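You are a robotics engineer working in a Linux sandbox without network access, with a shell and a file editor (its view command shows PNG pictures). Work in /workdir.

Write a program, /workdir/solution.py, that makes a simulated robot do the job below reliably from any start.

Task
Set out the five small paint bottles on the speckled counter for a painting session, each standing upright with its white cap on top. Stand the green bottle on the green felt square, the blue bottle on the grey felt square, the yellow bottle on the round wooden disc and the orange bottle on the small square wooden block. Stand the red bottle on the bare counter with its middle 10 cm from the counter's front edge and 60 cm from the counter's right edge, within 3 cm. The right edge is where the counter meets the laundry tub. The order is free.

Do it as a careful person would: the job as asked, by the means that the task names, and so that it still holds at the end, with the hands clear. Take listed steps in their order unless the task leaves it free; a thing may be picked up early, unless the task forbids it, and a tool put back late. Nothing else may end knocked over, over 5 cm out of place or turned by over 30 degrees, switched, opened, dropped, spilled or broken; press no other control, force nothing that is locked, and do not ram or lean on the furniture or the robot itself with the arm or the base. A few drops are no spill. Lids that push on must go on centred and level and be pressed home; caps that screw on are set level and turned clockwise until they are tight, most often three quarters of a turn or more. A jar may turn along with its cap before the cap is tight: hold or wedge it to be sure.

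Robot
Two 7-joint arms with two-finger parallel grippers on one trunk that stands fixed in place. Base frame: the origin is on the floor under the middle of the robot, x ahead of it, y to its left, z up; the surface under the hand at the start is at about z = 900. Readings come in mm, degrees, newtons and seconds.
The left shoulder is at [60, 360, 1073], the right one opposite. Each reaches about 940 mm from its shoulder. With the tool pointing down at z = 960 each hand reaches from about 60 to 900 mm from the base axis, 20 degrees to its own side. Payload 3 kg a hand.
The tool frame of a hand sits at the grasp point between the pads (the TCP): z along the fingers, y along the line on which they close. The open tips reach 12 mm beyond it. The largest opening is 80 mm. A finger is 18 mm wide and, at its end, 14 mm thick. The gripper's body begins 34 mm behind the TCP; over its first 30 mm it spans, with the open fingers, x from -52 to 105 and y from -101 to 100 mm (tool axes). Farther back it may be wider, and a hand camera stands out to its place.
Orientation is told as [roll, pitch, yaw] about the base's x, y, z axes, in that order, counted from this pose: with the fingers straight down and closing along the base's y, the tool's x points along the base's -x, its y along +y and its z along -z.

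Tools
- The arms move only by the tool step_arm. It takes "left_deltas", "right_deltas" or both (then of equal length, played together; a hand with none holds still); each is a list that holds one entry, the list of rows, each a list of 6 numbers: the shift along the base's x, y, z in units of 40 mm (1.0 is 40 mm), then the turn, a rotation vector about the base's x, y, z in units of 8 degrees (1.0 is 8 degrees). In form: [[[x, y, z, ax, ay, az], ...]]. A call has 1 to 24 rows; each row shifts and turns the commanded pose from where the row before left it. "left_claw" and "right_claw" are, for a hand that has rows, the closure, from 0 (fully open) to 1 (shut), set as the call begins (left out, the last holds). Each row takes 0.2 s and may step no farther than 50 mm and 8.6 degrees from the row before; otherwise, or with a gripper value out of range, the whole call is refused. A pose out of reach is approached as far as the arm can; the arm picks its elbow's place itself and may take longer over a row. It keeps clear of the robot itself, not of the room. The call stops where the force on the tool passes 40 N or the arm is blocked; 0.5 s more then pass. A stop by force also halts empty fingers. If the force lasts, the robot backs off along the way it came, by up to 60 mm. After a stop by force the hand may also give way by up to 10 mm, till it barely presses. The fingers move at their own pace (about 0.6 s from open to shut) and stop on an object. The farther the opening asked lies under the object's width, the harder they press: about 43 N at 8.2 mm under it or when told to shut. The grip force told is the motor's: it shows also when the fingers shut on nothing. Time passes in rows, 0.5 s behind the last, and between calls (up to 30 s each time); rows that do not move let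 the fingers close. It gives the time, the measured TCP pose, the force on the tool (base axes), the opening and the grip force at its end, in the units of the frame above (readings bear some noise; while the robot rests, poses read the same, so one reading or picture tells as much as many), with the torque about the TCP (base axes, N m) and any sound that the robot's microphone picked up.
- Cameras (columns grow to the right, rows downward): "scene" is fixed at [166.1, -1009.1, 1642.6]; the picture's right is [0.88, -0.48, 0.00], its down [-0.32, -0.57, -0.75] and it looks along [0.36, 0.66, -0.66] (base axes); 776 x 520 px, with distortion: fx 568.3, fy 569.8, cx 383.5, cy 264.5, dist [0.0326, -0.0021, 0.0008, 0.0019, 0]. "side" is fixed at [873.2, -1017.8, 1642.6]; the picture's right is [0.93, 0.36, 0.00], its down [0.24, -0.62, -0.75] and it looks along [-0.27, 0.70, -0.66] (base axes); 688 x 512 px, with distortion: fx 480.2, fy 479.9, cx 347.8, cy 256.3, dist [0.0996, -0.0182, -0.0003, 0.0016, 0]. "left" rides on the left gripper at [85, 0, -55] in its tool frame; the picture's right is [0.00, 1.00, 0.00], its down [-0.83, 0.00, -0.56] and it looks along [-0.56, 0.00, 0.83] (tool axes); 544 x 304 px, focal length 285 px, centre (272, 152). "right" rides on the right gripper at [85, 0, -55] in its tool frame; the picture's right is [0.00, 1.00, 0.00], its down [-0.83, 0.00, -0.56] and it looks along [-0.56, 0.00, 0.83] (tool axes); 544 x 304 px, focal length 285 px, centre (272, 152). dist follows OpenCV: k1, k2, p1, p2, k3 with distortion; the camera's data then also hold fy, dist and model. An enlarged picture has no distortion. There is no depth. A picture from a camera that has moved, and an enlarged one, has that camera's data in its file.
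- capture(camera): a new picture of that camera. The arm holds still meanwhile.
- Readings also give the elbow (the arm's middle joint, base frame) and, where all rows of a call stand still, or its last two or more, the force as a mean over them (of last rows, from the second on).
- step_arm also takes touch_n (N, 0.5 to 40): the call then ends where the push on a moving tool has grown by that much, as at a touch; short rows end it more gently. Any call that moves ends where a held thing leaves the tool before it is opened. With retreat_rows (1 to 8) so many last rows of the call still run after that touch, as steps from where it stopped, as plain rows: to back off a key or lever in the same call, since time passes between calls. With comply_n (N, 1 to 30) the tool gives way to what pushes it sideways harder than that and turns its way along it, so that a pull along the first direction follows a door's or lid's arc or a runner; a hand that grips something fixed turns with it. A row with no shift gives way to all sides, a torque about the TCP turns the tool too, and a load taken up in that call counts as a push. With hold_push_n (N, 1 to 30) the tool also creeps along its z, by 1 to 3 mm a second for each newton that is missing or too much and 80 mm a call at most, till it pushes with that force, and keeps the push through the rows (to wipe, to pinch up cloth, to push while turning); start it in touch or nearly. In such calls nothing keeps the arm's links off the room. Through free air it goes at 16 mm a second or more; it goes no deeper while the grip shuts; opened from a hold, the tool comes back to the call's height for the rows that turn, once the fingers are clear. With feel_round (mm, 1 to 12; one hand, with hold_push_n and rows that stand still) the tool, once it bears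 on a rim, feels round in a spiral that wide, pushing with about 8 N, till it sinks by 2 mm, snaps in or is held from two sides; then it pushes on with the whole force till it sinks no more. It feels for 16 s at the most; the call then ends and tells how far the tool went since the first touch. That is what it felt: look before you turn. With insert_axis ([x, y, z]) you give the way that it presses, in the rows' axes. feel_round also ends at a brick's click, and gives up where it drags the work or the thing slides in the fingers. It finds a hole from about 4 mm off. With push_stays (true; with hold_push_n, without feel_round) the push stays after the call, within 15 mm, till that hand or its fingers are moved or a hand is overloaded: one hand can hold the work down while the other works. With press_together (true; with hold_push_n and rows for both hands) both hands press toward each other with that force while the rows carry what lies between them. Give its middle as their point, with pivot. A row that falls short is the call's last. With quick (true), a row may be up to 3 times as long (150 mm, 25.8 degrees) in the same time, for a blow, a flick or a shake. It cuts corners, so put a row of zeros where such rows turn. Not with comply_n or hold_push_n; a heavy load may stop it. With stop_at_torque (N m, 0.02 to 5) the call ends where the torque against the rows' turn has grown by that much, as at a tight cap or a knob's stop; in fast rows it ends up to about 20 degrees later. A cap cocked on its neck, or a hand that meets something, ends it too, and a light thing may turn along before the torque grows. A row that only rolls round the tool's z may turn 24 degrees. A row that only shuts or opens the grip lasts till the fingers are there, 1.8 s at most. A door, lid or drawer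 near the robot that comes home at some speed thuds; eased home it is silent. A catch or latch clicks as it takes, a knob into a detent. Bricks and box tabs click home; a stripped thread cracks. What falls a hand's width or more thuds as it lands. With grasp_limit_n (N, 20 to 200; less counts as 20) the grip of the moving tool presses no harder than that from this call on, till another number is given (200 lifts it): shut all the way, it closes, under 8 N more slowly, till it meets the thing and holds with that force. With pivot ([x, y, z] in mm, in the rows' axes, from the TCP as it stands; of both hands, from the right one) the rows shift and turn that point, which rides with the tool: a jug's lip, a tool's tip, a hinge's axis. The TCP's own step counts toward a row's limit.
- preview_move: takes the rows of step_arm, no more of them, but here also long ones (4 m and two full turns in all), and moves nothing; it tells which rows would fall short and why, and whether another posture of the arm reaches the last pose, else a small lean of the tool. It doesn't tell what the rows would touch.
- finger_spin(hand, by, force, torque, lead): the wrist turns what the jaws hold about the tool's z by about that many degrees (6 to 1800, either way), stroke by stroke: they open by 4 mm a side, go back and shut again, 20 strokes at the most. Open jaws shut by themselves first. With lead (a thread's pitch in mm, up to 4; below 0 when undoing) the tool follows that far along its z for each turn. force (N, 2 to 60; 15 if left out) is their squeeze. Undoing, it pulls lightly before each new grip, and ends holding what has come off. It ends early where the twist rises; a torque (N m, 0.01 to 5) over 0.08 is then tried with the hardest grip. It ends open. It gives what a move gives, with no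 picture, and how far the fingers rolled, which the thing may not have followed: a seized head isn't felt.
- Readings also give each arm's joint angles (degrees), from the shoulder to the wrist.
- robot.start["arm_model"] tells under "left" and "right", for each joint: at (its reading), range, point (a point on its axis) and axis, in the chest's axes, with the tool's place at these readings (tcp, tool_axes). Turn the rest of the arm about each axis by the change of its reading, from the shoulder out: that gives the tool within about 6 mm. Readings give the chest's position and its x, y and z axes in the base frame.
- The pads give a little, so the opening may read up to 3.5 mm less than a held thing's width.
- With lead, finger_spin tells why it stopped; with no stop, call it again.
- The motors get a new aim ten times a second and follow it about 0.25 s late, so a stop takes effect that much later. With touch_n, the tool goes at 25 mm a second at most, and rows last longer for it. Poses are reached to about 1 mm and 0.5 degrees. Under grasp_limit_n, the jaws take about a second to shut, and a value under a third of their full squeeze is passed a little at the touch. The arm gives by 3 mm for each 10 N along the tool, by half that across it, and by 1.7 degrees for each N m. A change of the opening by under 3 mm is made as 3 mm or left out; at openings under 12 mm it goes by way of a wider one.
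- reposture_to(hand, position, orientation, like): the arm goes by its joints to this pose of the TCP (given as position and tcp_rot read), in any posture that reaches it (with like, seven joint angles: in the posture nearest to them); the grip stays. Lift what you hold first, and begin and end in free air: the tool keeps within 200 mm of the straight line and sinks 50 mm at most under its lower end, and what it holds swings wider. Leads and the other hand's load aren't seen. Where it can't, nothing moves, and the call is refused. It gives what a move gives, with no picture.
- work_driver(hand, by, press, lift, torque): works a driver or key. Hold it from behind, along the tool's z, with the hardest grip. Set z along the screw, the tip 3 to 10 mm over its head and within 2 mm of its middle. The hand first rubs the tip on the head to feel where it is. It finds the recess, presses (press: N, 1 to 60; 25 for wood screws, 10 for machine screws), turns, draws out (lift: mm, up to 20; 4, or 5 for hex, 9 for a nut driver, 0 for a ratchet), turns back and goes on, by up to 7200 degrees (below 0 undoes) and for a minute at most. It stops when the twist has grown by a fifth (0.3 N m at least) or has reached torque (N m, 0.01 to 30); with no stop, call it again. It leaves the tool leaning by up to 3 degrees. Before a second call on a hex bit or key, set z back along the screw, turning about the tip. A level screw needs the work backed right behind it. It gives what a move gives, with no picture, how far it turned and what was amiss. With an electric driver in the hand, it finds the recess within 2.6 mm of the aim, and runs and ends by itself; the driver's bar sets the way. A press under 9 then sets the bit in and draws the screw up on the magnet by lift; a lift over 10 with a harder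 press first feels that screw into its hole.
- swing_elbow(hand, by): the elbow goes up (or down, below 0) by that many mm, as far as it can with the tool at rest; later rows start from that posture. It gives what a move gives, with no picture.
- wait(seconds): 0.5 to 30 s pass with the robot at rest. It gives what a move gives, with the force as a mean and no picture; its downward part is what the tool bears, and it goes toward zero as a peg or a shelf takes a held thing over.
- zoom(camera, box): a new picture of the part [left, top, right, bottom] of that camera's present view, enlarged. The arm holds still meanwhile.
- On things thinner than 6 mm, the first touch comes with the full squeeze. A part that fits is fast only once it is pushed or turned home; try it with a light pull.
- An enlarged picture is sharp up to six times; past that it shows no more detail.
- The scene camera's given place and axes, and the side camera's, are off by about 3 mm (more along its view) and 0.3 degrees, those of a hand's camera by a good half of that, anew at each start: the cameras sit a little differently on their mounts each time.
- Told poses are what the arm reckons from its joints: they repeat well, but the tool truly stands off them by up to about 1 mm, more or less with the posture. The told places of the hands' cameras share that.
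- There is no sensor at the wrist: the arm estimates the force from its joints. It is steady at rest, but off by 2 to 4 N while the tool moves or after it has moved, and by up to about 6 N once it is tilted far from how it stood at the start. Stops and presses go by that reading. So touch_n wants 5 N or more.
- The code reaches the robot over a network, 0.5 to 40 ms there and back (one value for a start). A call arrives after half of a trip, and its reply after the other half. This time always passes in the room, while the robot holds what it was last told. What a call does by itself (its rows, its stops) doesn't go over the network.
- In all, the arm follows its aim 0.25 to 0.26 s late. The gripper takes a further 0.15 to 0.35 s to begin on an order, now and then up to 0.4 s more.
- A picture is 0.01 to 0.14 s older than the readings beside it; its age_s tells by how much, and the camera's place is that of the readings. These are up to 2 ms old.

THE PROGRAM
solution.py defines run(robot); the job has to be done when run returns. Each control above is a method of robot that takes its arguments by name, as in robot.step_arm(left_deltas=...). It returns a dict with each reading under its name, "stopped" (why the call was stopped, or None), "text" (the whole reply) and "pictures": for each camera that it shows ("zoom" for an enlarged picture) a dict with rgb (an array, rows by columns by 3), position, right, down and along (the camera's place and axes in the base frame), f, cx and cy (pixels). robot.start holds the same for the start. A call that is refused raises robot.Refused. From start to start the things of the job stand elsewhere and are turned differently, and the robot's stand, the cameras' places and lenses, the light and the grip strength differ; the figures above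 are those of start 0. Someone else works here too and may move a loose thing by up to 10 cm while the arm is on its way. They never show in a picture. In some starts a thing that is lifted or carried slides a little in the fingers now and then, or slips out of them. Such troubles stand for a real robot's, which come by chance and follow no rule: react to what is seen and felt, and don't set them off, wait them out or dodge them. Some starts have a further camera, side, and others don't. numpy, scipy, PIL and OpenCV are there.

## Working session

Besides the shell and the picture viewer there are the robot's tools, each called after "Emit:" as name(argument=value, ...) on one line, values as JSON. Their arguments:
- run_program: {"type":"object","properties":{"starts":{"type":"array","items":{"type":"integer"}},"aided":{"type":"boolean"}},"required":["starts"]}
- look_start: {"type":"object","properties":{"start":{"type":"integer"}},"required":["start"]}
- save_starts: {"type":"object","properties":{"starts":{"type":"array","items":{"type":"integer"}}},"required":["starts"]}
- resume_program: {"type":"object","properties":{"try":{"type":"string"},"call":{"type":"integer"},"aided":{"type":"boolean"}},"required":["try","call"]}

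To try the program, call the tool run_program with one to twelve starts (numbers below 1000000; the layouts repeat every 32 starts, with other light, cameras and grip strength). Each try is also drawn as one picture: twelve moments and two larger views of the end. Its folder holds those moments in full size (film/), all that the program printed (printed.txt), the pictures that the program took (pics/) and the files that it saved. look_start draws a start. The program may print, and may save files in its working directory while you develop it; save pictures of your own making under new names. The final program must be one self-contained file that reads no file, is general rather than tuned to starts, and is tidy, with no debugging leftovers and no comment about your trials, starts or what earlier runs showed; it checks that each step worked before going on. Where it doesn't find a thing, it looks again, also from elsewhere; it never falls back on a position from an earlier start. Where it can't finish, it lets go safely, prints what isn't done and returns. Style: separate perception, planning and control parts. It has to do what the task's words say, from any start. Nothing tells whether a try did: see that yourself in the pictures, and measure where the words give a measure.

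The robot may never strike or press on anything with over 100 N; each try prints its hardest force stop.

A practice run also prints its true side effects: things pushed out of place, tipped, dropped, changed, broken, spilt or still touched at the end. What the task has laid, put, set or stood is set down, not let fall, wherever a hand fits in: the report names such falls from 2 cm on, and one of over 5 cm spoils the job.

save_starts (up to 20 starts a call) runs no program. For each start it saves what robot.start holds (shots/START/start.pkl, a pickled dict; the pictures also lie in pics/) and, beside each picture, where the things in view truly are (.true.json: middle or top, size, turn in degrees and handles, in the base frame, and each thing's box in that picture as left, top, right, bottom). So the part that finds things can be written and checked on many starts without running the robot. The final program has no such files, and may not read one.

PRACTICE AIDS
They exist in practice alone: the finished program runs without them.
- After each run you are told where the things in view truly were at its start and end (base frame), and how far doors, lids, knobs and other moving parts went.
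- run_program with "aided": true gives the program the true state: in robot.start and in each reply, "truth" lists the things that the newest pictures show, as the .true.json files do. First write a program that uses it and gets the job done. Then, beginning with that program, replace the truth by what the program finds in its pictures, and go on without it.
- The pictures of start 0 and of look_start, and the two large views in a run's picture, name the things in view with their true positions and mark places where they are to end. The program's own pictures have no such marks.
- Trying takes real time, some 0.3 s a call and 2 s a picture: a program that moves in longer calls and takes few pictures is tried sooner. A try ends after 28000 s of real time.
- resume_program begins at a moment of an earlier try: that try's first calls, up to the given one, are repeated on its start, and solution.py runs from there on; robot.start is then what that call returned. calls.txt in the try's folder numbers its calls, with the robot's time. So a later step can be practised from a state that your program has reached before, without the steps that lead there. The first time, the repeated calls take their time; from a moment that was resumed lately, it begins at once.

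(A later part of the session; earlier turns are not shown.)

View /workdir/dev/s.png

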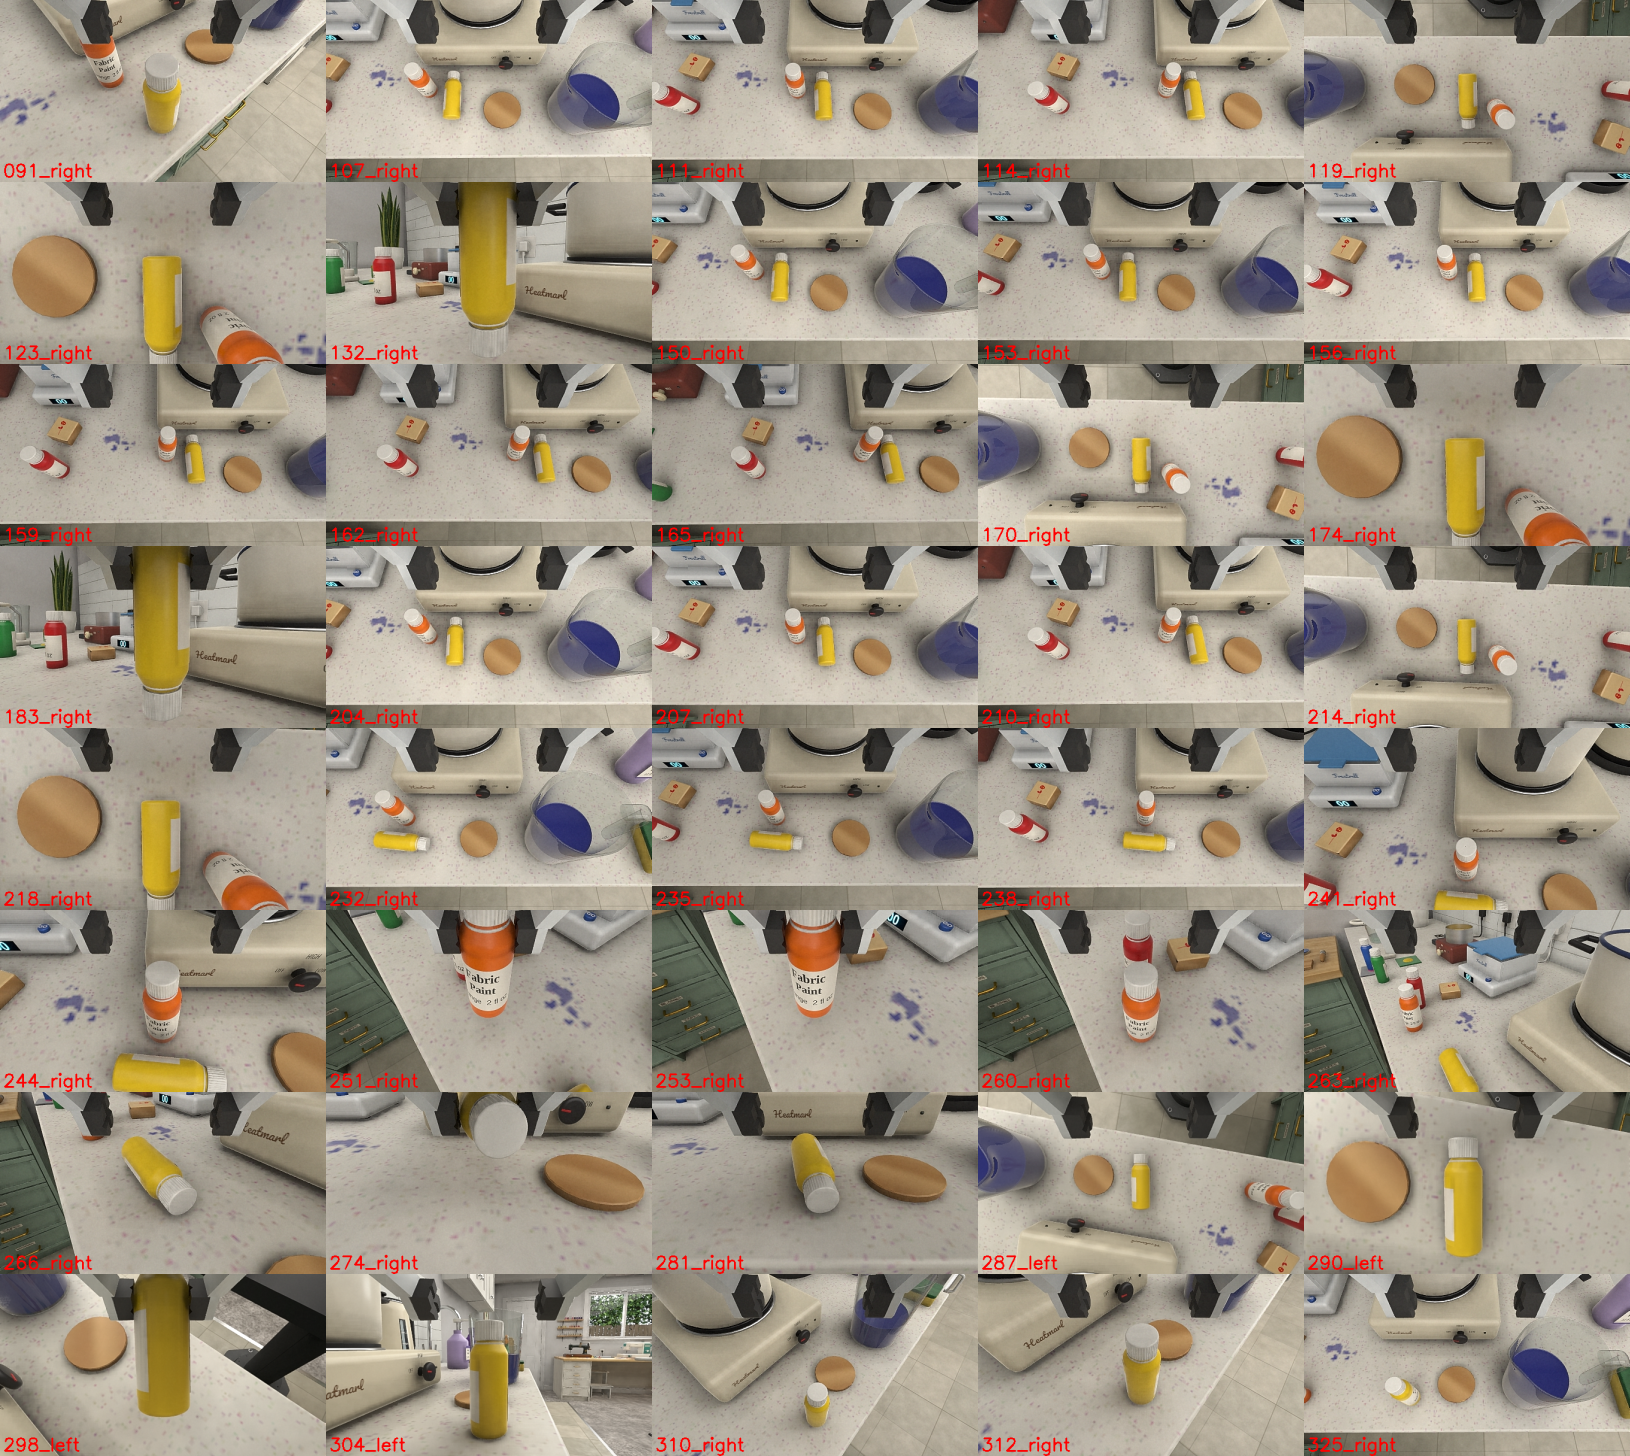

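```bash
cd /workdir && md5sum solution.py && wc -l solution.py && python3 -m py_compile solution.py && grep -nE "open\(|pickle|truth|imread|imwrite|np\.load|TODO|debug" solution.py | head
```

```text
b9d1fec20608d159798812b81cb9493c  solution.py
1440 solution.py
```

Emit:
run_program(starts=[332,333,334,335,336,337,338,339,340,341,342,343], aided=false)

```text
start 332: the program ran to its end; ended at 279 s after 194 calls; force stops 0; side effects: none; picture: runs/019_start332/film.png
truly, at the start (base frame, mm): paint bottle middle [530.0, 270.0, 949.0], turned 0.0 degrees; felt patch middle [681.0, 414.0, 903.0], turned 78.0 degrees; paint bottle middle [670.0, 280.0, 949.0], turned 0.0 degrees; felt patch middle [539.0, 349.0, 903.0], turned 80.0 degrees; paint bottle middle [544.0, -120.0, 949.0], turned -98.0 degrees; wooden blank middle [524.0, -275.0, 904.0], turned 178.0 degrees; paint bottle middle [613.0, -132.0, 949.0], turned 79.0 degrees; printing block middle [673.0, -24.0, 912.0], turned 143.0 degrees; paint bottle middle [563.0, 154.0, 949.0], turned 170.0 degrees; dye counter top top [600.0, -60.0, 900.0], turned -90.0 degrees; hot plate dial middle [657.0, -270.0, 939.0], turned to 0.0 degrees (shut 0.0, open 160.0); dye pot middle [810.0, -220.0, 1035.0], turned -90.0 degrees; magnifier light middle [562.0, 506.0, 969.0], turned -90.0 degrees; magnifier light switch middle [562.0, 512.0, 920.0], turned to -10.0 degrees (shut -10.0, open 10.0); ultrasonic cleaner start key middle [754.0, 60.0, 942.0], slid to -0.0 (shut 0.0, open 3.0); hot plate middle [802.0, -220.0, 941.0], turned -90.0 degrees
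truly, at the end (base frame, mm): paint bottle middle [683.0, 415.0, 955.0], turned 60.0 degrees; felt patch middle [681.0, 414.0, 903.0], turned 78.0 degrees; paint bottle middle [540.0, 348.0, 955.0], turned 0.0 degrees; felt patch middle [539.0, 349.0, 903.0], turned 80.0 degrees; paint bottle middle [525.0, -277.0, 957.0], turned -138.0 degrees; wooden blank middle [524.0, -275.0, 904.0], turned 178.0 degrees; paint bottle middle [676.0, -24.0, 973.0], turned 56.0 degrees; printing block middle [673.0, -24.0, 912.0], turned 143.0 degrees; paint bottle middle [573.0, -78.0, 949.0], turned 170.0 degrees; dye counter top top [600.0, -60.0, 900.0], turned -90.0 degrees; magnifier light middle [562.0, 506.0, 969.0], turned -90.0 degrees; magnifier light switch middle [562.0, 512.0, 920.0], turned to -10.0 degrees (shut -10.0, open 10.0); spare battery middle [680.0, 490.0, 925.0], turned 0.0 degrees; flat battery middle [680.0, 530.0, 925.0], turned 0.0 degrees; batik wax pot dial middle [752.0, 340.0, 932.0], turned to 0.0 degrees (shut 0.0, open 140.0); brass cleaner jug middle [620.0, 710.0, 972.0], turned -90.0 degrees
truly, parts that move: hot plate dial turns from 0 (shut) to 160 (open) degrees: 0 at the start, 0 to 0 on the way, 0 at the end; magnifier light switch turns from -10 (shut) to 10 (open) degrees: -10 at the start, -10 to -10 on the way, -10 at the end; ultrasonic cleaner start key slides from 0 (shut) to 3 (open) mm: -0 at the start, -0 to -0 on the way, -0 at the end; batik wax pot dial turns from 0 (shut) to 140 (open) degrees: 0 at the start, 0 to 0 on the way, 0 at the end; wool wash bottle pump slides from 0 (shut) to 16 (open) mm: -0 at the start, -0 to -0 on the way, -0 at the end; kettle switch turns from 0 (shut) to 14 (open) degrees: 0 at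 the start, 0 to 0 on the way, 0 at the end; kettle lid turns from 0 (shut) to 82 (open) degrees: -0 at the start, -0 to -0 on the way, -0 at the end; ultrasonic cleaner lid turns from 0 (shut) to 95 (open) degrees: -0 at the start, -0 to -0 on the way, -0 at the end
Interrupted: stopped in row 6 (left hand): the held thing left the tool; the commanded pose is now the measured one
All five bottles stand on their places.

start 333: the program ran to its end; ended at 253 s after 172 calls; force stops 0; side effects: none; picture: runs/019_start333/film.png
truly, at the start (base frame, mm): paint bottle middle [556.0, 240.0, 949.0], turned -92.0 degrees; felt patch middle [693.0, 369.0, 903.0], turned -91.0 degrees; paint bottle middle [663.0, 232.0, 949.0], turned 172.0 degrees; felt patch middle [539.0, 331.0, 903.0], turned -160.0 degrees; paint bottle middle [539.0, -189.0, 949.0], turned -38.0 degrees; wooden blank middle [566.0, -313.0, 904.0], turned 46.0 degrees; paint bottle middle [619.0, -215.0, 949.0], turned 23.0 degrees; printing block middle [500.0, 75.0, 912.0], turned 93.0 degrees; paint bottle middle [587.0, 91.0, 949.0], turned 163.0 degrees; dye counter top top [600.0, -110.0, 900.0], turned -90.0 degrees; hot plate dial middle [657.0, -320.0, 939.0], turned to 0.0 degrees (shut 0.0, open 160.0); dye jug middle [570.0, -470.0, 972.0], turned -90.0 degrees; magnifier light middle [562.0, 456.0, 969.0], turned -90.0 degrees; magnifier light switch middle [562.0, 462.0, 920.0], turned to -10.0 degrees (shut -10.0, open 10.0); dye pot middle [810.0, -270.0, 1035.0], turned -90.0 degrees; hot plate middle [802.0, -270.0, 941.0], turned -90.0 degrees
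truly, at the end (base frame, mm): paint bottle middle [692.0, 370.0, 955.0], turned -52.0 degrees; felt patch middle [693.0, 369.0, 903.0], turned -91.0 degrees; paint bottle middle [539.0, 333.0, 955.0], turned -169.0 degrees; felt patch middle [539.0, 331.0, 903.0], turned -161.0 degrees; paint bottle middle [566.0, -316.0, 957.0], turned -78.0 degrees; wooden blank middle [566.0, -313.0, 904.0], turned 46.0 degrees; paint bottle middle [503.0, 75.0, 973.0], turned 23.0 degrees; printing block middle [500.0, 75.0, 912.0], turned 93.0 degrees; paint bottle middle [581.0, -130.0, 949.0], turned 164.0 degrees; dye counter top top [600.0, -110.0, 900.0], turned -90.0 degrees; magnifier light middle [562.0, 456.0, 969.0], turned -90.0 degrees; magnifier light switch middle [562.0, 462.0, 920.0], turned to -10.0 degrees (shut -10.0, open 10.0); spare battery middle [680.0, 440.0, 925.0], turned 0.0 degrees; flat battery middle [680.0, 480.0, 925.0], turned 0.0 degrees; batik wax pot dial middle [752.0, 290.0, 932.0], turned to 0.0 degrees (shut 0.0, open 140.0); brass cleaner jug middle [620.0, 660.0, 972.0], turned -90.0 degrees
truly, parts that move: hot plate dial turns from 0 (shut) to 160 (open) degrees: 0 at the start, 0 to 0 on the way, 0 at the end; magnifier light switch turns from -10 (shut) to 10 (open) degrees: -10 at the start, -10 to -10 on the way, -10 at the end; batik wax pot dial turns from 0 (shut) to 140 (open) degrees: 0 at the start, 0 to 0 on the way, 0 at the end; ultrasonic cleaner start key slides from 0 (shut) to 3 (open) mm: -0 at the start, -0 to -0 on the way, -0 at the end; ultrasonic cleaner lid turns from 0 (shut) to 95 (open) degrees: -0 at the start, -0 to -0 on the way, -0 at the end; wool wash bottle pump slides from 0 (shut) to 16 (open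) mm: -0 at the start, -0 to -0 on the way, -0 at the end; kettle switch turns from 0 (shut) to 14 (open) degrees: 0 at the start, 0 to 0 on the way, 0 at the end; kettle lid turns from 0 (shut) to 82 (open) degrees: -0 at the start, -0 to -0 on the way, -0 at the end
All five bottles stand on their places.

start 334: the program ran to its end; ended at 247 s after 180 calls; force stops 0; side effects: none; picture: runs/019_start334/film.png
truly, at the start (base frame, mm): paint bottle middle [495.0, -254.0, 949.0], turned -45.0 degrees; felt patch middle [666.0, -264.0, 903.0], turned 6.0 degrees; paint bottle middle [599.0, -323.0, 949.0], turned 40.0 degrees; felt patch middle [580.0, -198.0, 903.0], turned -45.0 degrees; paint bottle middle [212.0, -561.0, 949.0], turned 100.0 degrees; wooden blank middle [177.0, -679.0, 904.0], turned -29.0 degrees; paint bottle middle [246.0, -620.0, 949.0], turned -176.0 degrees; printing block middle [291.0, -453.0, 912.0], turned -130.0 degrees; paint bottle middle [396.0, -420.0, 949.0], turned 147.0 degrees; dye counter top top [311.0, -537.0, 900.0], turned -135.0 degrees; ultrasonic cleaner start key middle [505.0, -561.0, 942.0], slid to -0.0 (shut 0.0, open 3.0); magnifier light switch middle [688.0, -105.0, 920.0], turned to -10.0 degrees (shut -10.0, open 10.0); magnifier light middle [685.0, -111.0, 969.0], turned -135.0 degrees; dye pot middle [347.0, -799.0, 1035.0], turned -135.0 degrees; ultrasonic cleaner lid middle [601.0, -586.0, 999.0], turned to -0.0 degrees (shut 0.0, open 95.0); hot plate dial middle [203.0, -726.0, 939.0], turned to 0.0 degrees (shut 0.0, open 160.0)
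truly, at the end (base frame, mm): paint bottle middle [667.0, -265.0, 955.0], turned -27.0 degrees; felt patch middle [666.0, -264.0, 903.0], turned 6.0 degrees; paint bottle middle [580.0, -198.0, 955.0], turned 40.0 degrees; felt patch middle [580.0, -198.0, 903.0], turned -45.0 degrees; paint bottle middle [177.0, -680.0, 957.0], turned -38.0 degrees; wooden blank middle [177.0, -679.0, 904.0], turned -29.0 degrees; paint bottle middle [293.0, -456.0, 973.0], turned -177.0 degrees; printing block middle [291.0, -453.0, 912.0], turned -130.0 degrees; paint bottle middle [294.0, -550.0, 949.0], turned 137.0 degrees; dye counter top top [311.0, -537.0, 900.0], turned -135.0 degrees; magnifier light middle [685.0, -111.0, 969.0], turned -135.0 degrees; magnifier light switch middle [688.0, -105.0, 920.0], turned to -10.0 degrees (shut -10.0, open 10.0); spare battery middle [757.0, -205.0, 925.0], turned -45.0 degrees; flat battery middle [785.0, -176.0, 925.0], turned -45.0 degrees; batik wax pot dial middle [702.0, -362.0, 932.0], turned to 0.0 degrees (shut 0.0, open 140.0); batik wax pot middle [760.0, -420.0, 955.0], turned -135.0 degrees
truly, parts that move: ultrasonic cleaner start key slides from 0 (shut) to 3 (open) mm: -0 at the start, -0 to -0 on the way, -0 at the end; magnifier light switch turns from -10 (shut) to 10 (open) degrees: -10 at the start, -10 to -10 on the way, -10 at the end; ultrasonic cleaner lid turns from 0 (shut) to 95 (open) degrees: -0 at the start, -0 to -0 on the way, -0 at the end; hot plate dial turns from 0 (shut) to 160 (open) degrees: 0 at the start, 0 to 0 on the way, 0 at the end; batik wax pot dial turns from 0 (shut) to 140 (open) degrees: 0 at the start, 0 to 0 on the way, 0 at the end; label printer print key slides from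 0 (shut) to 3 (open) mm: -0 at the start, -0 to -0 on the way, -0 at the end; wool wash bottle pump slides from 0 (shut) to 16 (open) mm: -0 at the start, -0 to -0 on the way, -0 at the end; kettle switch turns from 0 (shut) to 14 (open) degrees: 0 at the start, 0 to 0 on the way, 0 at the end
Interrupted: stopped in row 5 (right hand): the held thing left the tool; the commanded pose is now the measured one
All five bottles stand on their places.

start 335: the program ran to its end; ended at 248 s after 171 calls; force stops 0; side effects: none; picture: runs/019_start335/film.png
truly, at the start (base frame, mm): paint bottle middle [550.0, 219.0, 949.0], turned 122.0 degrees; felt patch middle [690.0, 366.0, 903.0], turned 79.0 degrees; paint bottle middle [652.0, 214.0, 949.0], turned -49.0 degrees; felt patch middle [550.0, 320.0, 903.0], turned 0.0 degrees; paint bottle middle [554.0, -225.0, 949.0], turned -19.0 degrees; wooden blank middle [603.0, -317.0, 904.0], turned -140.0 degrees; paint bottle middle [612.0, -204.0, 949.0], turned 2.0 degrees; printing block middle [576.0, 146.0, 912.0], turned -135.0 degrees; paint bottle middle [580.0, 20.0, 949.0], turned 0.0 degrees; dye counter top top [600.0, -110.0, 900.0], turned -90.0 degrees; hot plate dial middle [657.0, -320.0, 939.0], turned to 0.0 degrees (shut 0.0, open 160.0); dye jug middle [570.0, -470.0, 972.0], turned -90.0 degrees; dye pot middle [810.0, -270.0, 1035.0], turned -90.0 degrees; hot plate middle [802.0, -270.0, 941.0], turned -90.0 degrees; batik wax pot dial middle [752.0, 290.0, 932.0], turned to 0.0 degrees (shut 0.0, open 140.0); ultrasonic cleaner start key middle [754.0, 10.0, 942.0], slid to -0.0 (shut 0.0, open 3.0)
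truly, at the end (base frame, mm): paint bottle middle [691.0, 365.0, 955.0], turned 102.0 degrees; felt patch middle [690.0, 366.0, 903.0], turned 79.0 degrees; paint bottle middle [550.0, 323.0, 955.0], turned -19.0 degrees; felt patch middle [550.0, 320.0, 903.0], turned 0.0 degrees; paint bottle middle [601.0, -318.0, 957.0], turned -88.0 degrees; wooden blank middle [603.0, -317.0, 904.0], turned -140.0 degrees; paint bottle middle [577.0, 145.0, 973.0], turned 2.0 degrees; printing block middle [576.0, 146.0, 912.0], turned -135.0 degrees; paint bottle middle [582.0, -132.0, 949.0], turned -30.0 degrees; dye counter top top [600.0, -110.0, 900.0], turned -90.0 degrees; magnifier light middle [562.0, 456.0, 969.0], turned -90.0 degrees; magnifier light switch middle [562.0, 462.0, 920.0], turned to -10.0 degrees (shut -10.0, open 10.0); spare battery middle [680.0, 440.0, 925.0], turned 0.0 degrees; flat battery middle [680.0, 480.0, 925.0], turned 0.0 degrees; batik wax pot dial middle [752.0, 290.0, 932.0], turned to 0.0 degrees (shut 0.0, open 140.0); brass cleaner jug middle [620.0, 660.0, 972.0], turned -90.0 degrees
truly, parts that move: hot plate dial turns from 0 (shut) to 160 (open) degrees: 0 at the start, 0 to 0 on the way, 0 at the end; batik wax pot dial turns from 0 (shut) to 140 (open) degrees: 0 at the start, 0 to 0 on the way, 0 at the end; ultrasonic cleaner start key slides from 0 (shut) to 3 (open) mm: -0 at the start, -0 to -0 on the way, -0 at the end; magnifier light switch turns from -10 (shut) to 10 (open) degrees: -10 at the start, -10 to -10 on the way, -10 at the end; ultrasonic cleaner lid turns from 0 (shut) to 95 (open) degrees: -0 at the start, -0 to -0 on the way, -0 at the end; wool wash bottle pump slides from 0 (shut) to 16 (open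) mm: -0 at the start, -0 to -0 on the way, -0 at the end; kettle switch turns from 0 (shut) to 14 (open) degrees: 0 at the start, 0 to 0 on the way, 0 at the end; kettle lid turns from 0 (shut) to 82 (open) degrees: -0 at the start, -0 to -0 on the way, -0 at the end
All five bottles stand on their places.

start 336: the program ran to its end; ended at 238 s after 167 calls; force stops 0; side effects: none; picture: runs/019_start336/film.png
truly, at the start (base frame, mm): paint bottle middle [547.0, 207.0, 949.0], turned 31.0 degrees; felt patch middle [653.0, 319.0, 903.0], turned -11.0 degrees; paint bottle middle [670.0, 230.0, 949.0], turned 0.0 degrees; felt patch middle [525.0, 315.0, 903.0], turned 175.0 degrees; paint bottle middle [530.0, -200.0, 949.0], turned 0.0 degrees; wooden blank middle [537.0, -309.0, 904.0], turned -18.0 degrees; paint bottle middle [620.0, -190.0, 949.0], turned 0.0 degrees; printing block middle [625.0, -42.0, 912.0], turned 117.0 degrees; paint bottle middle [562.0, 62.0, 949.0], turned 84.0 degrees; dye counter top top [600.0, -110.0, 900.0], turned -90.0 degrees; hot plate dial middle [657.0, -320.0, 939.0], turned to 0.0 degrees (shut 0.0, open 160.0); dye pot middle [810.0, -270.0, 1035.0], turned -90.0 degrees; hot plate middle [802.0, -270.0, 941.0], turned -90.0 degrees; dye jug middle [570.0, -470.0, 972.0], turned -90.0 degrees; magnifier light middle [562.0, 456.0, 969.0], turned -90.0 degrees; magnifier light switch middle [562.0, 462.0, 920.0], turned to -10.0 degrees (shut -10.0, open 10.0)
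truly, at the end (base frame, mm): paint bottle middle [657.0, 318.0, 955.0], turned 30.0 degrees; felt patch middle [653.0, 319.0, 903.0], turned -11.0 degrees; paint bottle middle [524.0, 314.0, 955.0], turned 0.0 degrees; felt patch middle [525.0, 315.0, 903.0], turned 175.0 degrees; paint bottle middle [540.0, -309.0, 957.0], turned 0.0 degrees; wooden blank middle [537.0, -309.0, 904.0], turned -18.0 degrees; paint bottle middle [628.0, -42.0, 973.0], turned 0.0 degrees; printing block middle [625.0, -42.0, 912.0], turned 117.0 degrees; paint bottle middle [583.0, -127.0, 949.0], turned 104.0 degrees; dye counter top top [600.0, -110.0, 900.0], turned -90.0 degrees; magnifier light middle [562.0, 456.0, 969.0], turned -90.0 degrees; magnifier light switch middle [562.0, 462.0, 920.0], turned to -10.0 degrees (shut -10.0, open 10.0); spare battery middle [680.0, 440.0, 925.0], turned 0.0 degrees; batik wax pot dial middle [752.0, 290.0, 932.0], turned to 0.0 degrees (shut 0.0, open 140.0); flat battery middle [680.0, 480.0, 925.0], turned 0.0 degrees; batik wax pot middle [835.0, 290.0, 955.0], turned -90.0 degrees
truly, parts that move: hot plate dial turns from 0 (shut) to 160 (open) degrees: 0 at the start, 0 to 0 on the way, 0 at the end; magnifier light switch turns from -10 (shut) to 10 (open) degrees: -10 at the start, -10 to -10 on the way, -10 at the end; ultrasonic cleaner start key slides from 0 (shut) to 3 (open) mm: -0 at the start, -0 to -0 on the way, -0 at the end; batik wax pot dial turns from 0 (shut) to 140 (open) degrees: 0 at the start, 0 to 0 on the way, 0 at the end; ultrasonic cleaner lid turns from 0 (shut) to 95 (open) degrees: -0 at the start, -0 to -0 on the way, -0 at the end; wool wash bottle pump slides from 0 (shut) to 16 (open) mm: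 -0 at the start, -0 to -0 on the way, -0 at the end; kettle switch turns from 0 (shut) to 14 (open) degrees: 0 at the start, 0 to 0 on the way, 0 at the end; kettle lid turns from 0 (shut) to 82 (open) degrees: -0 at the start, -0 to -0 on the way, -0 at the end
All five bottles stand on their places.

start 337: the program ran to its end; ended at 252 s after 171 calls; force stops 0; side effects: none; picture: runs/019_start337/film.png
truly, at the start (base frame, mm): paint bottle middle [665.0, 206.0, 949.0], turned -40.0 degrees; felt patch middle [783.0, 361.0, 903.0], turned -11.0 degrees; paint bottle middle [770.0, 230.0, 949.0], turned 0.0 degrees; felt patch middle [640.0, 335.0, 903.0], turned 52.0 degrees; paint bottle middle [648.0, -192.0, 949.0], turned 83.0 degrees; wooden blank middle [626.0, -309.0, 904.0], turned -45.0 degrees; paint bottle middle [724.0, -221.0, 949.0], turned 63.0 degrees; printing block middle [740.0, 132.0, 912.0], turned -17.0 degrees; paint bottle middle [692.0, 3.0, 949.0], turned -28.0 degrees; dye counter top top [700.0, -110.0, 900.0], turned -90.0 degrees; hot plate dial middle [757.0, -320.0, 939.0], turned to 0.0 degrees (shut 0.0, open 160.0); dye jug middle [670.0, -470.0, 972.0], turned -90.0 degrees; magnifier light middle [662.0, 456.0, 969.0], turned -90.0 degrees; magnifier light switch middle [662.0, 462.0, 920.0], turned to -10.0 degrees (shut -10.0, open 10.0); dye pot middle [910.0, -270.0, 1035.0], turned -90.0 degrees
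truly, at the end (base frame, mm): paint bottle middle [785.0, 361.0, 955.0], turned -41.0 degrees; felt patch middle [783.0, 361.0, 903.0], turned -11.0 degrees; paint bottle middle [641.0, 336.0, 955.0], turned 20.0 degrees; felt patch middle [640.0, 335.0, 903.0], turned 52.0 degrees; paint bottle middle [626.0, -309.0, 957.0], turned 83.0 degrees; wooden blank middle [626.0, -309.0, 904.0], turned -45.0 degrees; paint bottle middle [740.0, 132.0, 973.0], turned 113.0 degrees; printing block middle [740.0, 132.0, 912.0], turned -17.0 degrees; paint bottle middle [683.0, -127.0, 949.0], turned -29.0 degrees; dye counter top top [700.0, -110.0, 900.0], turned -90.0 degrees; magnifier light middle [662.0, 456.0, 969.0], turned -90.0 degrees; magnifier light switch middle [662.0, 462.0, 920.0], turned to -10.0 degrees (shut -10.0, open 10.0); spare battery middle [780.0, 440.0, 925.0], turned 0.0 degrees; flat battery middle [780.0, 480.0, 925.0], turned 0.0 degrees; batik wax pot dial middle [852.0, 290.0, 932.0], turned to 0.0 degrees (shut 0.0, open 140.0); batik wax pot middle [935.0, 290.0, 955.0], turned -90.0 degrees
truly, parts that move: hot plate dial turns from 0 (shut) to 160 (open) degrees: 0 at the start, 0 to 0 on the way, 0 at the end; magnifier light switch turns from -10 (shut) to 10 (open) degrees: -10 at the start, -10 to -10 on the way, -10 at the end; batik wax pot dial turns from 0 (shut) to 140 (open) degrees: 0 at the start, 0 to 0 on the way, 0 at the end; ultrasonic cleaner start key slides from 0 (shut) to 3 (open) mm: -0 at the start, -0 to -0 on the way, -0 at the end; ultrasonic cleaner lid turns from 0 (shut) to 95 (open) degrees: -0 at the start, -0 to -0 on the way, -0 at the end; kettle switch turns from 0 (shut) to 14 (open) degrees: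 0 at the start, 0 to 0 on the way, 0 at the end; wool wash bottle pump slides from 0 (shut) to 16 (open) mm: -0 at the start, -0 to -0 on the way, -0 at the end; dye tools drawer slides from 0 (shut) to 328 (open) mm: 0 at the start, 0 to 0 on the way, 0 at the end
All five bottles stand on their places.

start 338: the program ran to its end; ended at 258 s after 169 calls; force stops 0; side effects: none; picture: runs/019_start338/film.png
truly, at the start (base frame, mm): paint bottle middle [580.0, 270.0, 949.0], turned 0.0 degrees; felt patch middle [758.0, 403.0, 903.0], turned -3.0 degrees; paint bottle middle [720.0, 280.0, 949.0], turned 0.0 degrees; felt patch middle [623.0, 378.0, 903.0], turned -125.0 degrees; paint bottle middle [573.0, -131.0, 949.0], turned -38.0 degrees; wooden blank middle [573.0, -267.0, 904.0], turned -108.0 degrees; paint bottle middle [681.0, -161.0, 949.0], turned 155.0 degrees; printing block middle [735.0, 197.0, 912.0], turned -101.0 degrees; paint bottle middle [640.0, 52.0, 949.0], turned -168.0 degrees; dye counter top top [650.0, -60.0, 900.0], turned -90.0 degrees; dye pot middle [860.0, -220.0, 1035.0], turned -90.0 degrees; magnifier light middle [612.0, 506.0, 969.0], turned -90.0 degrees; hot plate dial middle [707.0, -270.0, 939.0], turned to 0.0 degrees (shut 0.0, open 160.0); magnifier light switch middle [612.0, 512.0, 920.0], turned to -10.0 degrees (shut -10.0, open 10.0); hot plate middle [852.0, -220.0, 941.0], turned -90.0 degrees; ultrasonic cleaner start key middle [804.0, 60.0, 942.0], slid to -0.0 (shut 0.0, open 3.0)
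truly, at the end (base frame, mm): paint bottle middle [759.0, 403.0, 955.0], turned 0.0 degrees; felt patch middle [758.0, 403.0, 903.0], turned -3.0 degrees; paint bottle middle [623.0, 377.0, 955.0], turned 40.0 degrees; felt patch middle [623.0, 378.0, 903.0], turned -125.0 degrees; paint bottle middle [574.0, -267.0, 957.0], turned -38.0 degrees; wooden blank middle [573.0, -267.0, 904.0], turned -108.0 degrees; paint bottle middle [740.0, 196.0, 973.0], turned 156.0 degrees; printing block middle [735.0, 197.0, 912.0], turned -101.0 degrees; paint bottle middle [625.0, -83.0, 949.0], turned -167.0 degrees; dye counter top top [650.0, -60.0, 900.0], turned -90.0 degrees; magnifier light middle [612.0, 506.0, 969.0], turned -90.0 degrees; magnifier light switch middle [612.0, 512.0, 920.0], turned to -10.0 degrees (shut -10.0, open 10.0); spare battery middle [730.0, 490.0, 925.0], turned 0.0 degrees; flat battery middle [730.0, 530.0, 925.0], turned 0.0 degrees; batik wax pot dial middle [802.0, 340.0, 932.0], turned to 0.0 degrees (shut 0.0, open 140.0); batik wax pot middle [885.0, 340.0, 955.0], turned -90.0 degrees
truly, parts that move: hot plate dial turns from 0 (shut) to 160 (open) degrees: 0 at the start, 0 to 0 on the way, 0 at the end; magnifier light switch turns from -10 (shut) to 10 (open) degrees: -10 at the start, -10 to -10 on the way, -10 at the end; ultrasonic cleaner start key slides from 0 (shut) to 3 (open) mm: -0 at the start, -0 to -0 on the way, -0 at the end; ultrasonic cleaner lid turns from 0 (shut) to 95 (open) degrees: -0 at the start, -0 to -0 on the way, -0 at the end; batik wax pot dial turns from 0 (shut) to 140 (open) degrees: 0 at the start, 0 to 0 on the way, 0 at the end; wool wash bottle pump slides from 0 (shut) to 16 (open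) mm: -0 at the start, -0 to -0 on the way, -0 at the end; kettle switch turns from 0 (shut) to 14 (open) degrees: 0 at the start, 0 to 0 on the way, 0 at the end; kettle lid turns from 0 (shut) to 82 (open) degrees: -0 at the start, -0 to -0 on the way, -0 at the end
All five bottles stand on their places.

start 339: the program ran to its end; ended at 239 s after 166 calls; force stops 0; side effects: none; picture: runs/019_start339/film.png
truly, at the start (base frame, mm): paint bottle middle [530.0, 220.0, 949.0], turned 0.0 degrees; felt patch middle [528.0, 297.0, 903.0], turned -10.0 degrees; paint bottle middle [657.0, 220.0, 949.0], turned 91.0 degrees; felt patch middle [519.0, 123.0, 903.0], turned -110.0 degrees; paint bottle middle [513.0, -199.0, 949.0], turned 130.0 degrees; wooden blank middle [515.0, -301.0, 904.0], turned -109.0 degrees; paint bottle middle [634.0, -226.0, 949.0], turned 4.0 degrees; printing block middle [683.0, -89.0, 912.0], turned 164.0 degrees; paint bottle middle [576.0, 35.0, 949.0], turned -151.0 degrees; dye counter top top [600.0, -110.0, 900.0], turned -90.0 degrees; hot plate dial middle [657.0, -320.0, 939.0], turned to 0.0 degrees (shut 0.0, open 160.0); dye pot middle [810.0, -270.0, 1035.0], turned -90.0 degrees; dye jug middle [570.0, -470.0, 972.0], turned -90.0 degrees; magnifier light middle [562.0, 456.0, 969.0], turned -90.0 degrees; hot plate middle [802.0, -270.0, 941.0], turned -90.0 degrees; batik wax pot dial middle [752.0, 290.0, 932.0], turned to 0.0 degrees (shut 0.0, open 140.0)
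truly, at the end (base frame, mm): paint bottle middle [528.0, 294.0, 955.0], turned 0.0 degrees; felt patch middle [528.0, 297.0, 903.0], turned -10.0 degrees; paint bottle middle [520.0, 123.0, 955.0], turned 91.0 degrees; felt patch middle [519.0, 123.0, 903.0], turned -110.0 degrees; paint bottle middle [515.0, -302.0, 957.0], turned 131.0 degrees; wooden blank middle [515.0, -301.0, 904.0], turned -109.0 degrees; paint bottle middle [684.0, -90.0, 973.0], turned -57.0 degrees; printing block middle [683.0, -89.0, 912.0], turned 164.0 degrees; paint bottle middle [576.0, -134.0, 949.0], turned -151.0 degrees; dye counter top top [600.0, -110.0, 900.0], turned -90.0 degrees; magnifier light middle [562.0, 456.0, 969.0], turned -90.0 degrees; magnifier light switch middle [562.0, 462.0, 920.0], turned to -10.0 degrees (shut -10.0, open 10.0); spare battery middle [680.0, 440.0, 925.0], turned 0.0 degrees; batik wax pot dial middle [752.0, 290.0, 932.0], turned to 0.0 degrees (shut 0.0, open 140.0); flat battery middle [680.0, 480.0, 925.0], turned 0.0 degrees; batik wax pot middle [835.0, 290.0, 955.0], turned -90.0 degrees
truly, parts that move: hot plate dial turns from 0 (shut) to 160 (open) degrees: 0 at the start, 0 to 0 on the way, 0 at the end; batik wax pot dial turns from 0 (shut) to 140 (open) degrees: 0 at the start, 0 to 0 on the way, 0 at the end; ultrasonic cleaner start key slides from 0 (shut) to 3 (open) mm: -0 at the start, -0 to -0 on the way, -0 at the end; magnifier light switch turns from -10 (shut) to 10 (open) degrees: -10 at the start, -10 to -10 on the way, -10 at the end; ultrasonic cleaner lid turns from 0 (shut) to 95 (open) degrees: -0 at the start, -0 to -0 on the way, -0 at the end; wool wash bottle pump slides from 0 (shut) to 16 (open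) mm: -0 at the start, -0 to -0 on the way, -0 at the end; kettle switch turns from 0 (shut) to 14 (open) degrees: 0 at the start, 0 to 0 on the way, 0 at the end; dye tools drawer slides from 0 (shut) to 328 (open) mm: 0 at the start, 0 to 0 on the way, 0 at the end
All five bottles stand on their places.

start 340: the program ran to its end; ended at 268 s after 190 calls; force stops 0; side effects: none; picture: runs/019_start340/film.png
truly, at the start (base frame, mm): paint bottle middle [580.0, 270.0, 949.0], turned 0.0 degrees; felt patch middle [746.0, 382.0, 903.0], turned -104.0 degrees; paint bottle middle [725.0, 290.0, 949.0], turned 168.0 degrees; felt patch middle [615.0, 345.0, 903.0], turned -89.0 degrees; paint bottle middle [593.0, -110.0, 949.0], turned -56.0 degrees; wooden blank middle [570.0, -195.0, 904.0], turned 5.0 degrees; paint bottle middle [676.0, -126.0, 949.0], turned -175.0 degrees; printing block middle [595.0, 179.0, 912.0], turned -76.0 degrees; paint bottle middle [640.0, 99.0, 949.0], turned 79.0 degrees; dye counter top top [650.0, -60.0, 900.0], turned -90.0 degrees; hot plate dial middle [707.0, -270.0, 939.0], turned to 0.0 degrees (shut 0.0, open 160.0); dye pot middle [860.0, -220.0, 1035.0], turned -90.0 degrees; hot plate middle [852.0, -220.0, 941.0], turned -90.0 degrees; dye jug middle [620.0, -420.0, 972.0], turned -90.0 degrees; magnifier light middle [612.0, 506.0, 969.0], turned -90.0 degrees; magnifier light switch middle [612.0, 512.0, 920.0], turned to -10.0 degrees (shut -10.0, open 10.0)
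truly, at the end (base frame, mm): paint bottle middle [746.0, 382.0, 955.0], turned 0.0 degrees; felt patch middle [746.0, 382.0, 903.0], turned -104.0 degrees; paint bottle middle [617.0, 347.0, 955.0], turned 168.0 degrees; felt patch middle [615.0, 345.0, 903.0], turned -89.0 degrees; paint bottle middle [571.0, -194.0, 957.0], turned -56.0 degrees; wooden blank middle [570.0, -195.0, 904.0], turned 5.0 degrees; paint bottle middle [597.0, 180.0, 973.0], turned -167.0 degrees; printing block middle [595.0, 179.0, 912.0], turned -76.0 degrees; paint bottle middle [627.0, -73.0, 949.0], turned 77.0 degrees; dye counter top top [650.0, -60.0, 900.0], turned -90.0 degrees; magnifier light middle [612.0, 506.0, 969.0], turned -90.0 degrees; magnifier light switch middle [612.0, 512.0, 920.0], turned to -10.0 degrees (shut -10.0, open 10.0); spare battery middle [730.0, 490.0, 925.0], turned 0.0 degrees; flat battery middle [730.0, 530.0, 925.0], turned 0.0 degrees; batik wax pot dial middle [802.0, 340.0, 932.0], turned to 0.0 degrees (shut 0.0, open 140.0); batik wax pot middle [885.0, 340.0, 955.0], turned -90.0 degrees
truly, parts that move: hot plate dial turns from 0 (shut) to 160 (open) degrees: 0 at the start, 0 to 0 on the way, 0 at the end; magnifier light switch turns from -10 (shut) to 10 (open) degrees: -10 at the start, -10 to -10 on the way, -10 at the end; ultrasonic cleaner start key slides from 0 (shut) to 3 (open) mm: -0 at the start, -0 to -0 on the way, -0 at the end; ultrasonic cleaner lid turns from 0 (shut) to 95 (open) degrees: -0 at the start, -0 to -0 on the way, -0 at the end; batik wax pot dial turns from 0 (shut) to 140 (open) degrees: 0 at the start, 0 to 0 on the way, 0 at the end; wool wash bottle pump slides from 0 (shut) to 16 (open) mm: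 -0 at the start, -0 to -0 on the way, -0 at the end; kettle switch turns from 0 (shut) to 14 (open) degrees: 0 at the start, 0 to 0 on the way, 0 at the end; kettle lid turns from 0 (shut) to 82 (open) degrees: -0 at the start, -0 to -0 on the way, -0 at the end
Interrupted: stopped in row 6 (right hand): the held thing left the tool; the commanded pose is now the measured one
All five bottles stand on their places.

start 341: the program ran to its end; ended at 245 s after 170 calls; force stops 0; side effects: none; picture: runs/019_start341/film.png
truly, at the start (base frame, mm): paint bottle middle [522.0, 242.0, 949.0], turned -138.0 degrees; felt patch middle [704.0, 324.0, 903.0], turned 74.0 degrees; paint bottle middle [670.0, 230.0, 949.0], turned 0.0 degrees; felt patch middle [584.0, 338.0, 903.0], turned -5.0 degrees; paint bottle middle [530.0, -200.0, 949.0], turned 0.0 degrees; wooden blank middle [544.0, -324.0, 904.0], turned 178.0 degrees; paint bottle middle [609.0, -218.0, 949.0], turned 17.0 degrees; printing block middle [535.0, -47.0, 912.0], turned 42.0 degrees; paint bottle middle [591.0, 29.0, 949.0], turned -112.0 degrees; dye counter top top [600.0, -110.0, 900.0], turned -90.0 degrees; hot plate dial middle [657.0, -320.0, 939.0], turned to 0.0 degrees (shut 0.0, open 160.0); batik wax pot dial middle [752.0, 290.0, 932.0], turned to 0.0 degrees (shut 0.0, open 140.0); dye jug middle [570.0, -470.0, 972.0], turned -90.0 degrees; batik wax pot middle [835.0, 290.0, 955.0], turned -90.0 degrees; spare battery middle [680.0, 440.0, 925.0], turned 0.0 degrees; dye pot middle [810.0, -270.0, 1035.0], turned -90.0 degrees
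truly, at the end (base frame, mm): paint bottle middle [704.0, 324.0, 955.0], turned -139.0 degrees; felt patch middle [704.0, 324.0, 903.0], turned 74.0 degrees; paint bottle middle [585.0, 339.0, 955.0], turned 39.0 degrees; felt patch middle [584.0, 338.0, 903.0], turned -5.0 degrees; paint bottle middle [545.0, -326.0, 957.0], turned -40.0 degrees; wooden blank middle [544.0, -324.0, 904.0], turned 178.0 degrees; paint bottle middle [537.0, -47.0, 973.0], turned 17.0 degrees; printing block middle [535.0, -47.0, 912.0], turned 42.0 degrees; paint bottle middle [578.0, -129.0, 949.0], turned -142.0 degrees; dye counter top top [600.0, -110.0, 900.0], turned -90.0 degrees; magnifier light middle [562.0, 456.0, 969.0], turned -90.0 degrees; magnifier light switch middle [562.0, 462.0, 920.0], turned to -10.0 degrees (shut -10.0, open 10.0); spare battery middle [680.0, 440.0, 925.0], turned 0.0 degrees; flat battery middle [680.0, 480.0, 925.0], turned 0.0 degrees; batik wax pot dial middle [752.0, 290.0, 932.0], turned to 0.0 degrees (shut 0.0, open 140.0); batik wax pot middle [835.0, 290.0, 955.0], turned -90.0 degrees
truly, parts that move: hot plate dial turns from 0 (shut) to 160 (open) degrees: 0 at the start, 0 to 0 on the way, 0 at the end; batik wax pot dial turns from 0 (shut) to 140 (open) degrees: 0 at the start, 0 to 0 on the way, 0 at the end; ultrasonic cleaner start key slides from 0 (shut) to 3 (open) mm: -0 at the start, -0 to -0 on the way, -0 at the end; magnifier light switch turns from -10 (shut) to 10 (open) degrees: -10 at the start, -10 to -10 on the way, -10 at the end; ultrasonic cleaner lid turns from 0 (shut) to 95 (open) degrees: -0 at the start, -0 to -0 on the way, -0 at the end; wool wash bottle pump slides from 0 (shut) to 16 (open)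 mm: -0 at the start, -0 to -0 on the way, -0 at the end; kettle switch turns from 0 (shut) to 14 (open) degrees: 0 at the start, 0 to 0 on the way, 0 at the end; kettle lid turns from 0 (shut) to 82 (open) degrees: -0 at the start, -0 to -0 on the way, -0 at the end
All five bottles stand on their places.

start 342: the program ran to its end; ended at 224 s after 162 calls; force stops 0; side effects: none; picture: runs/019_start342/film.png
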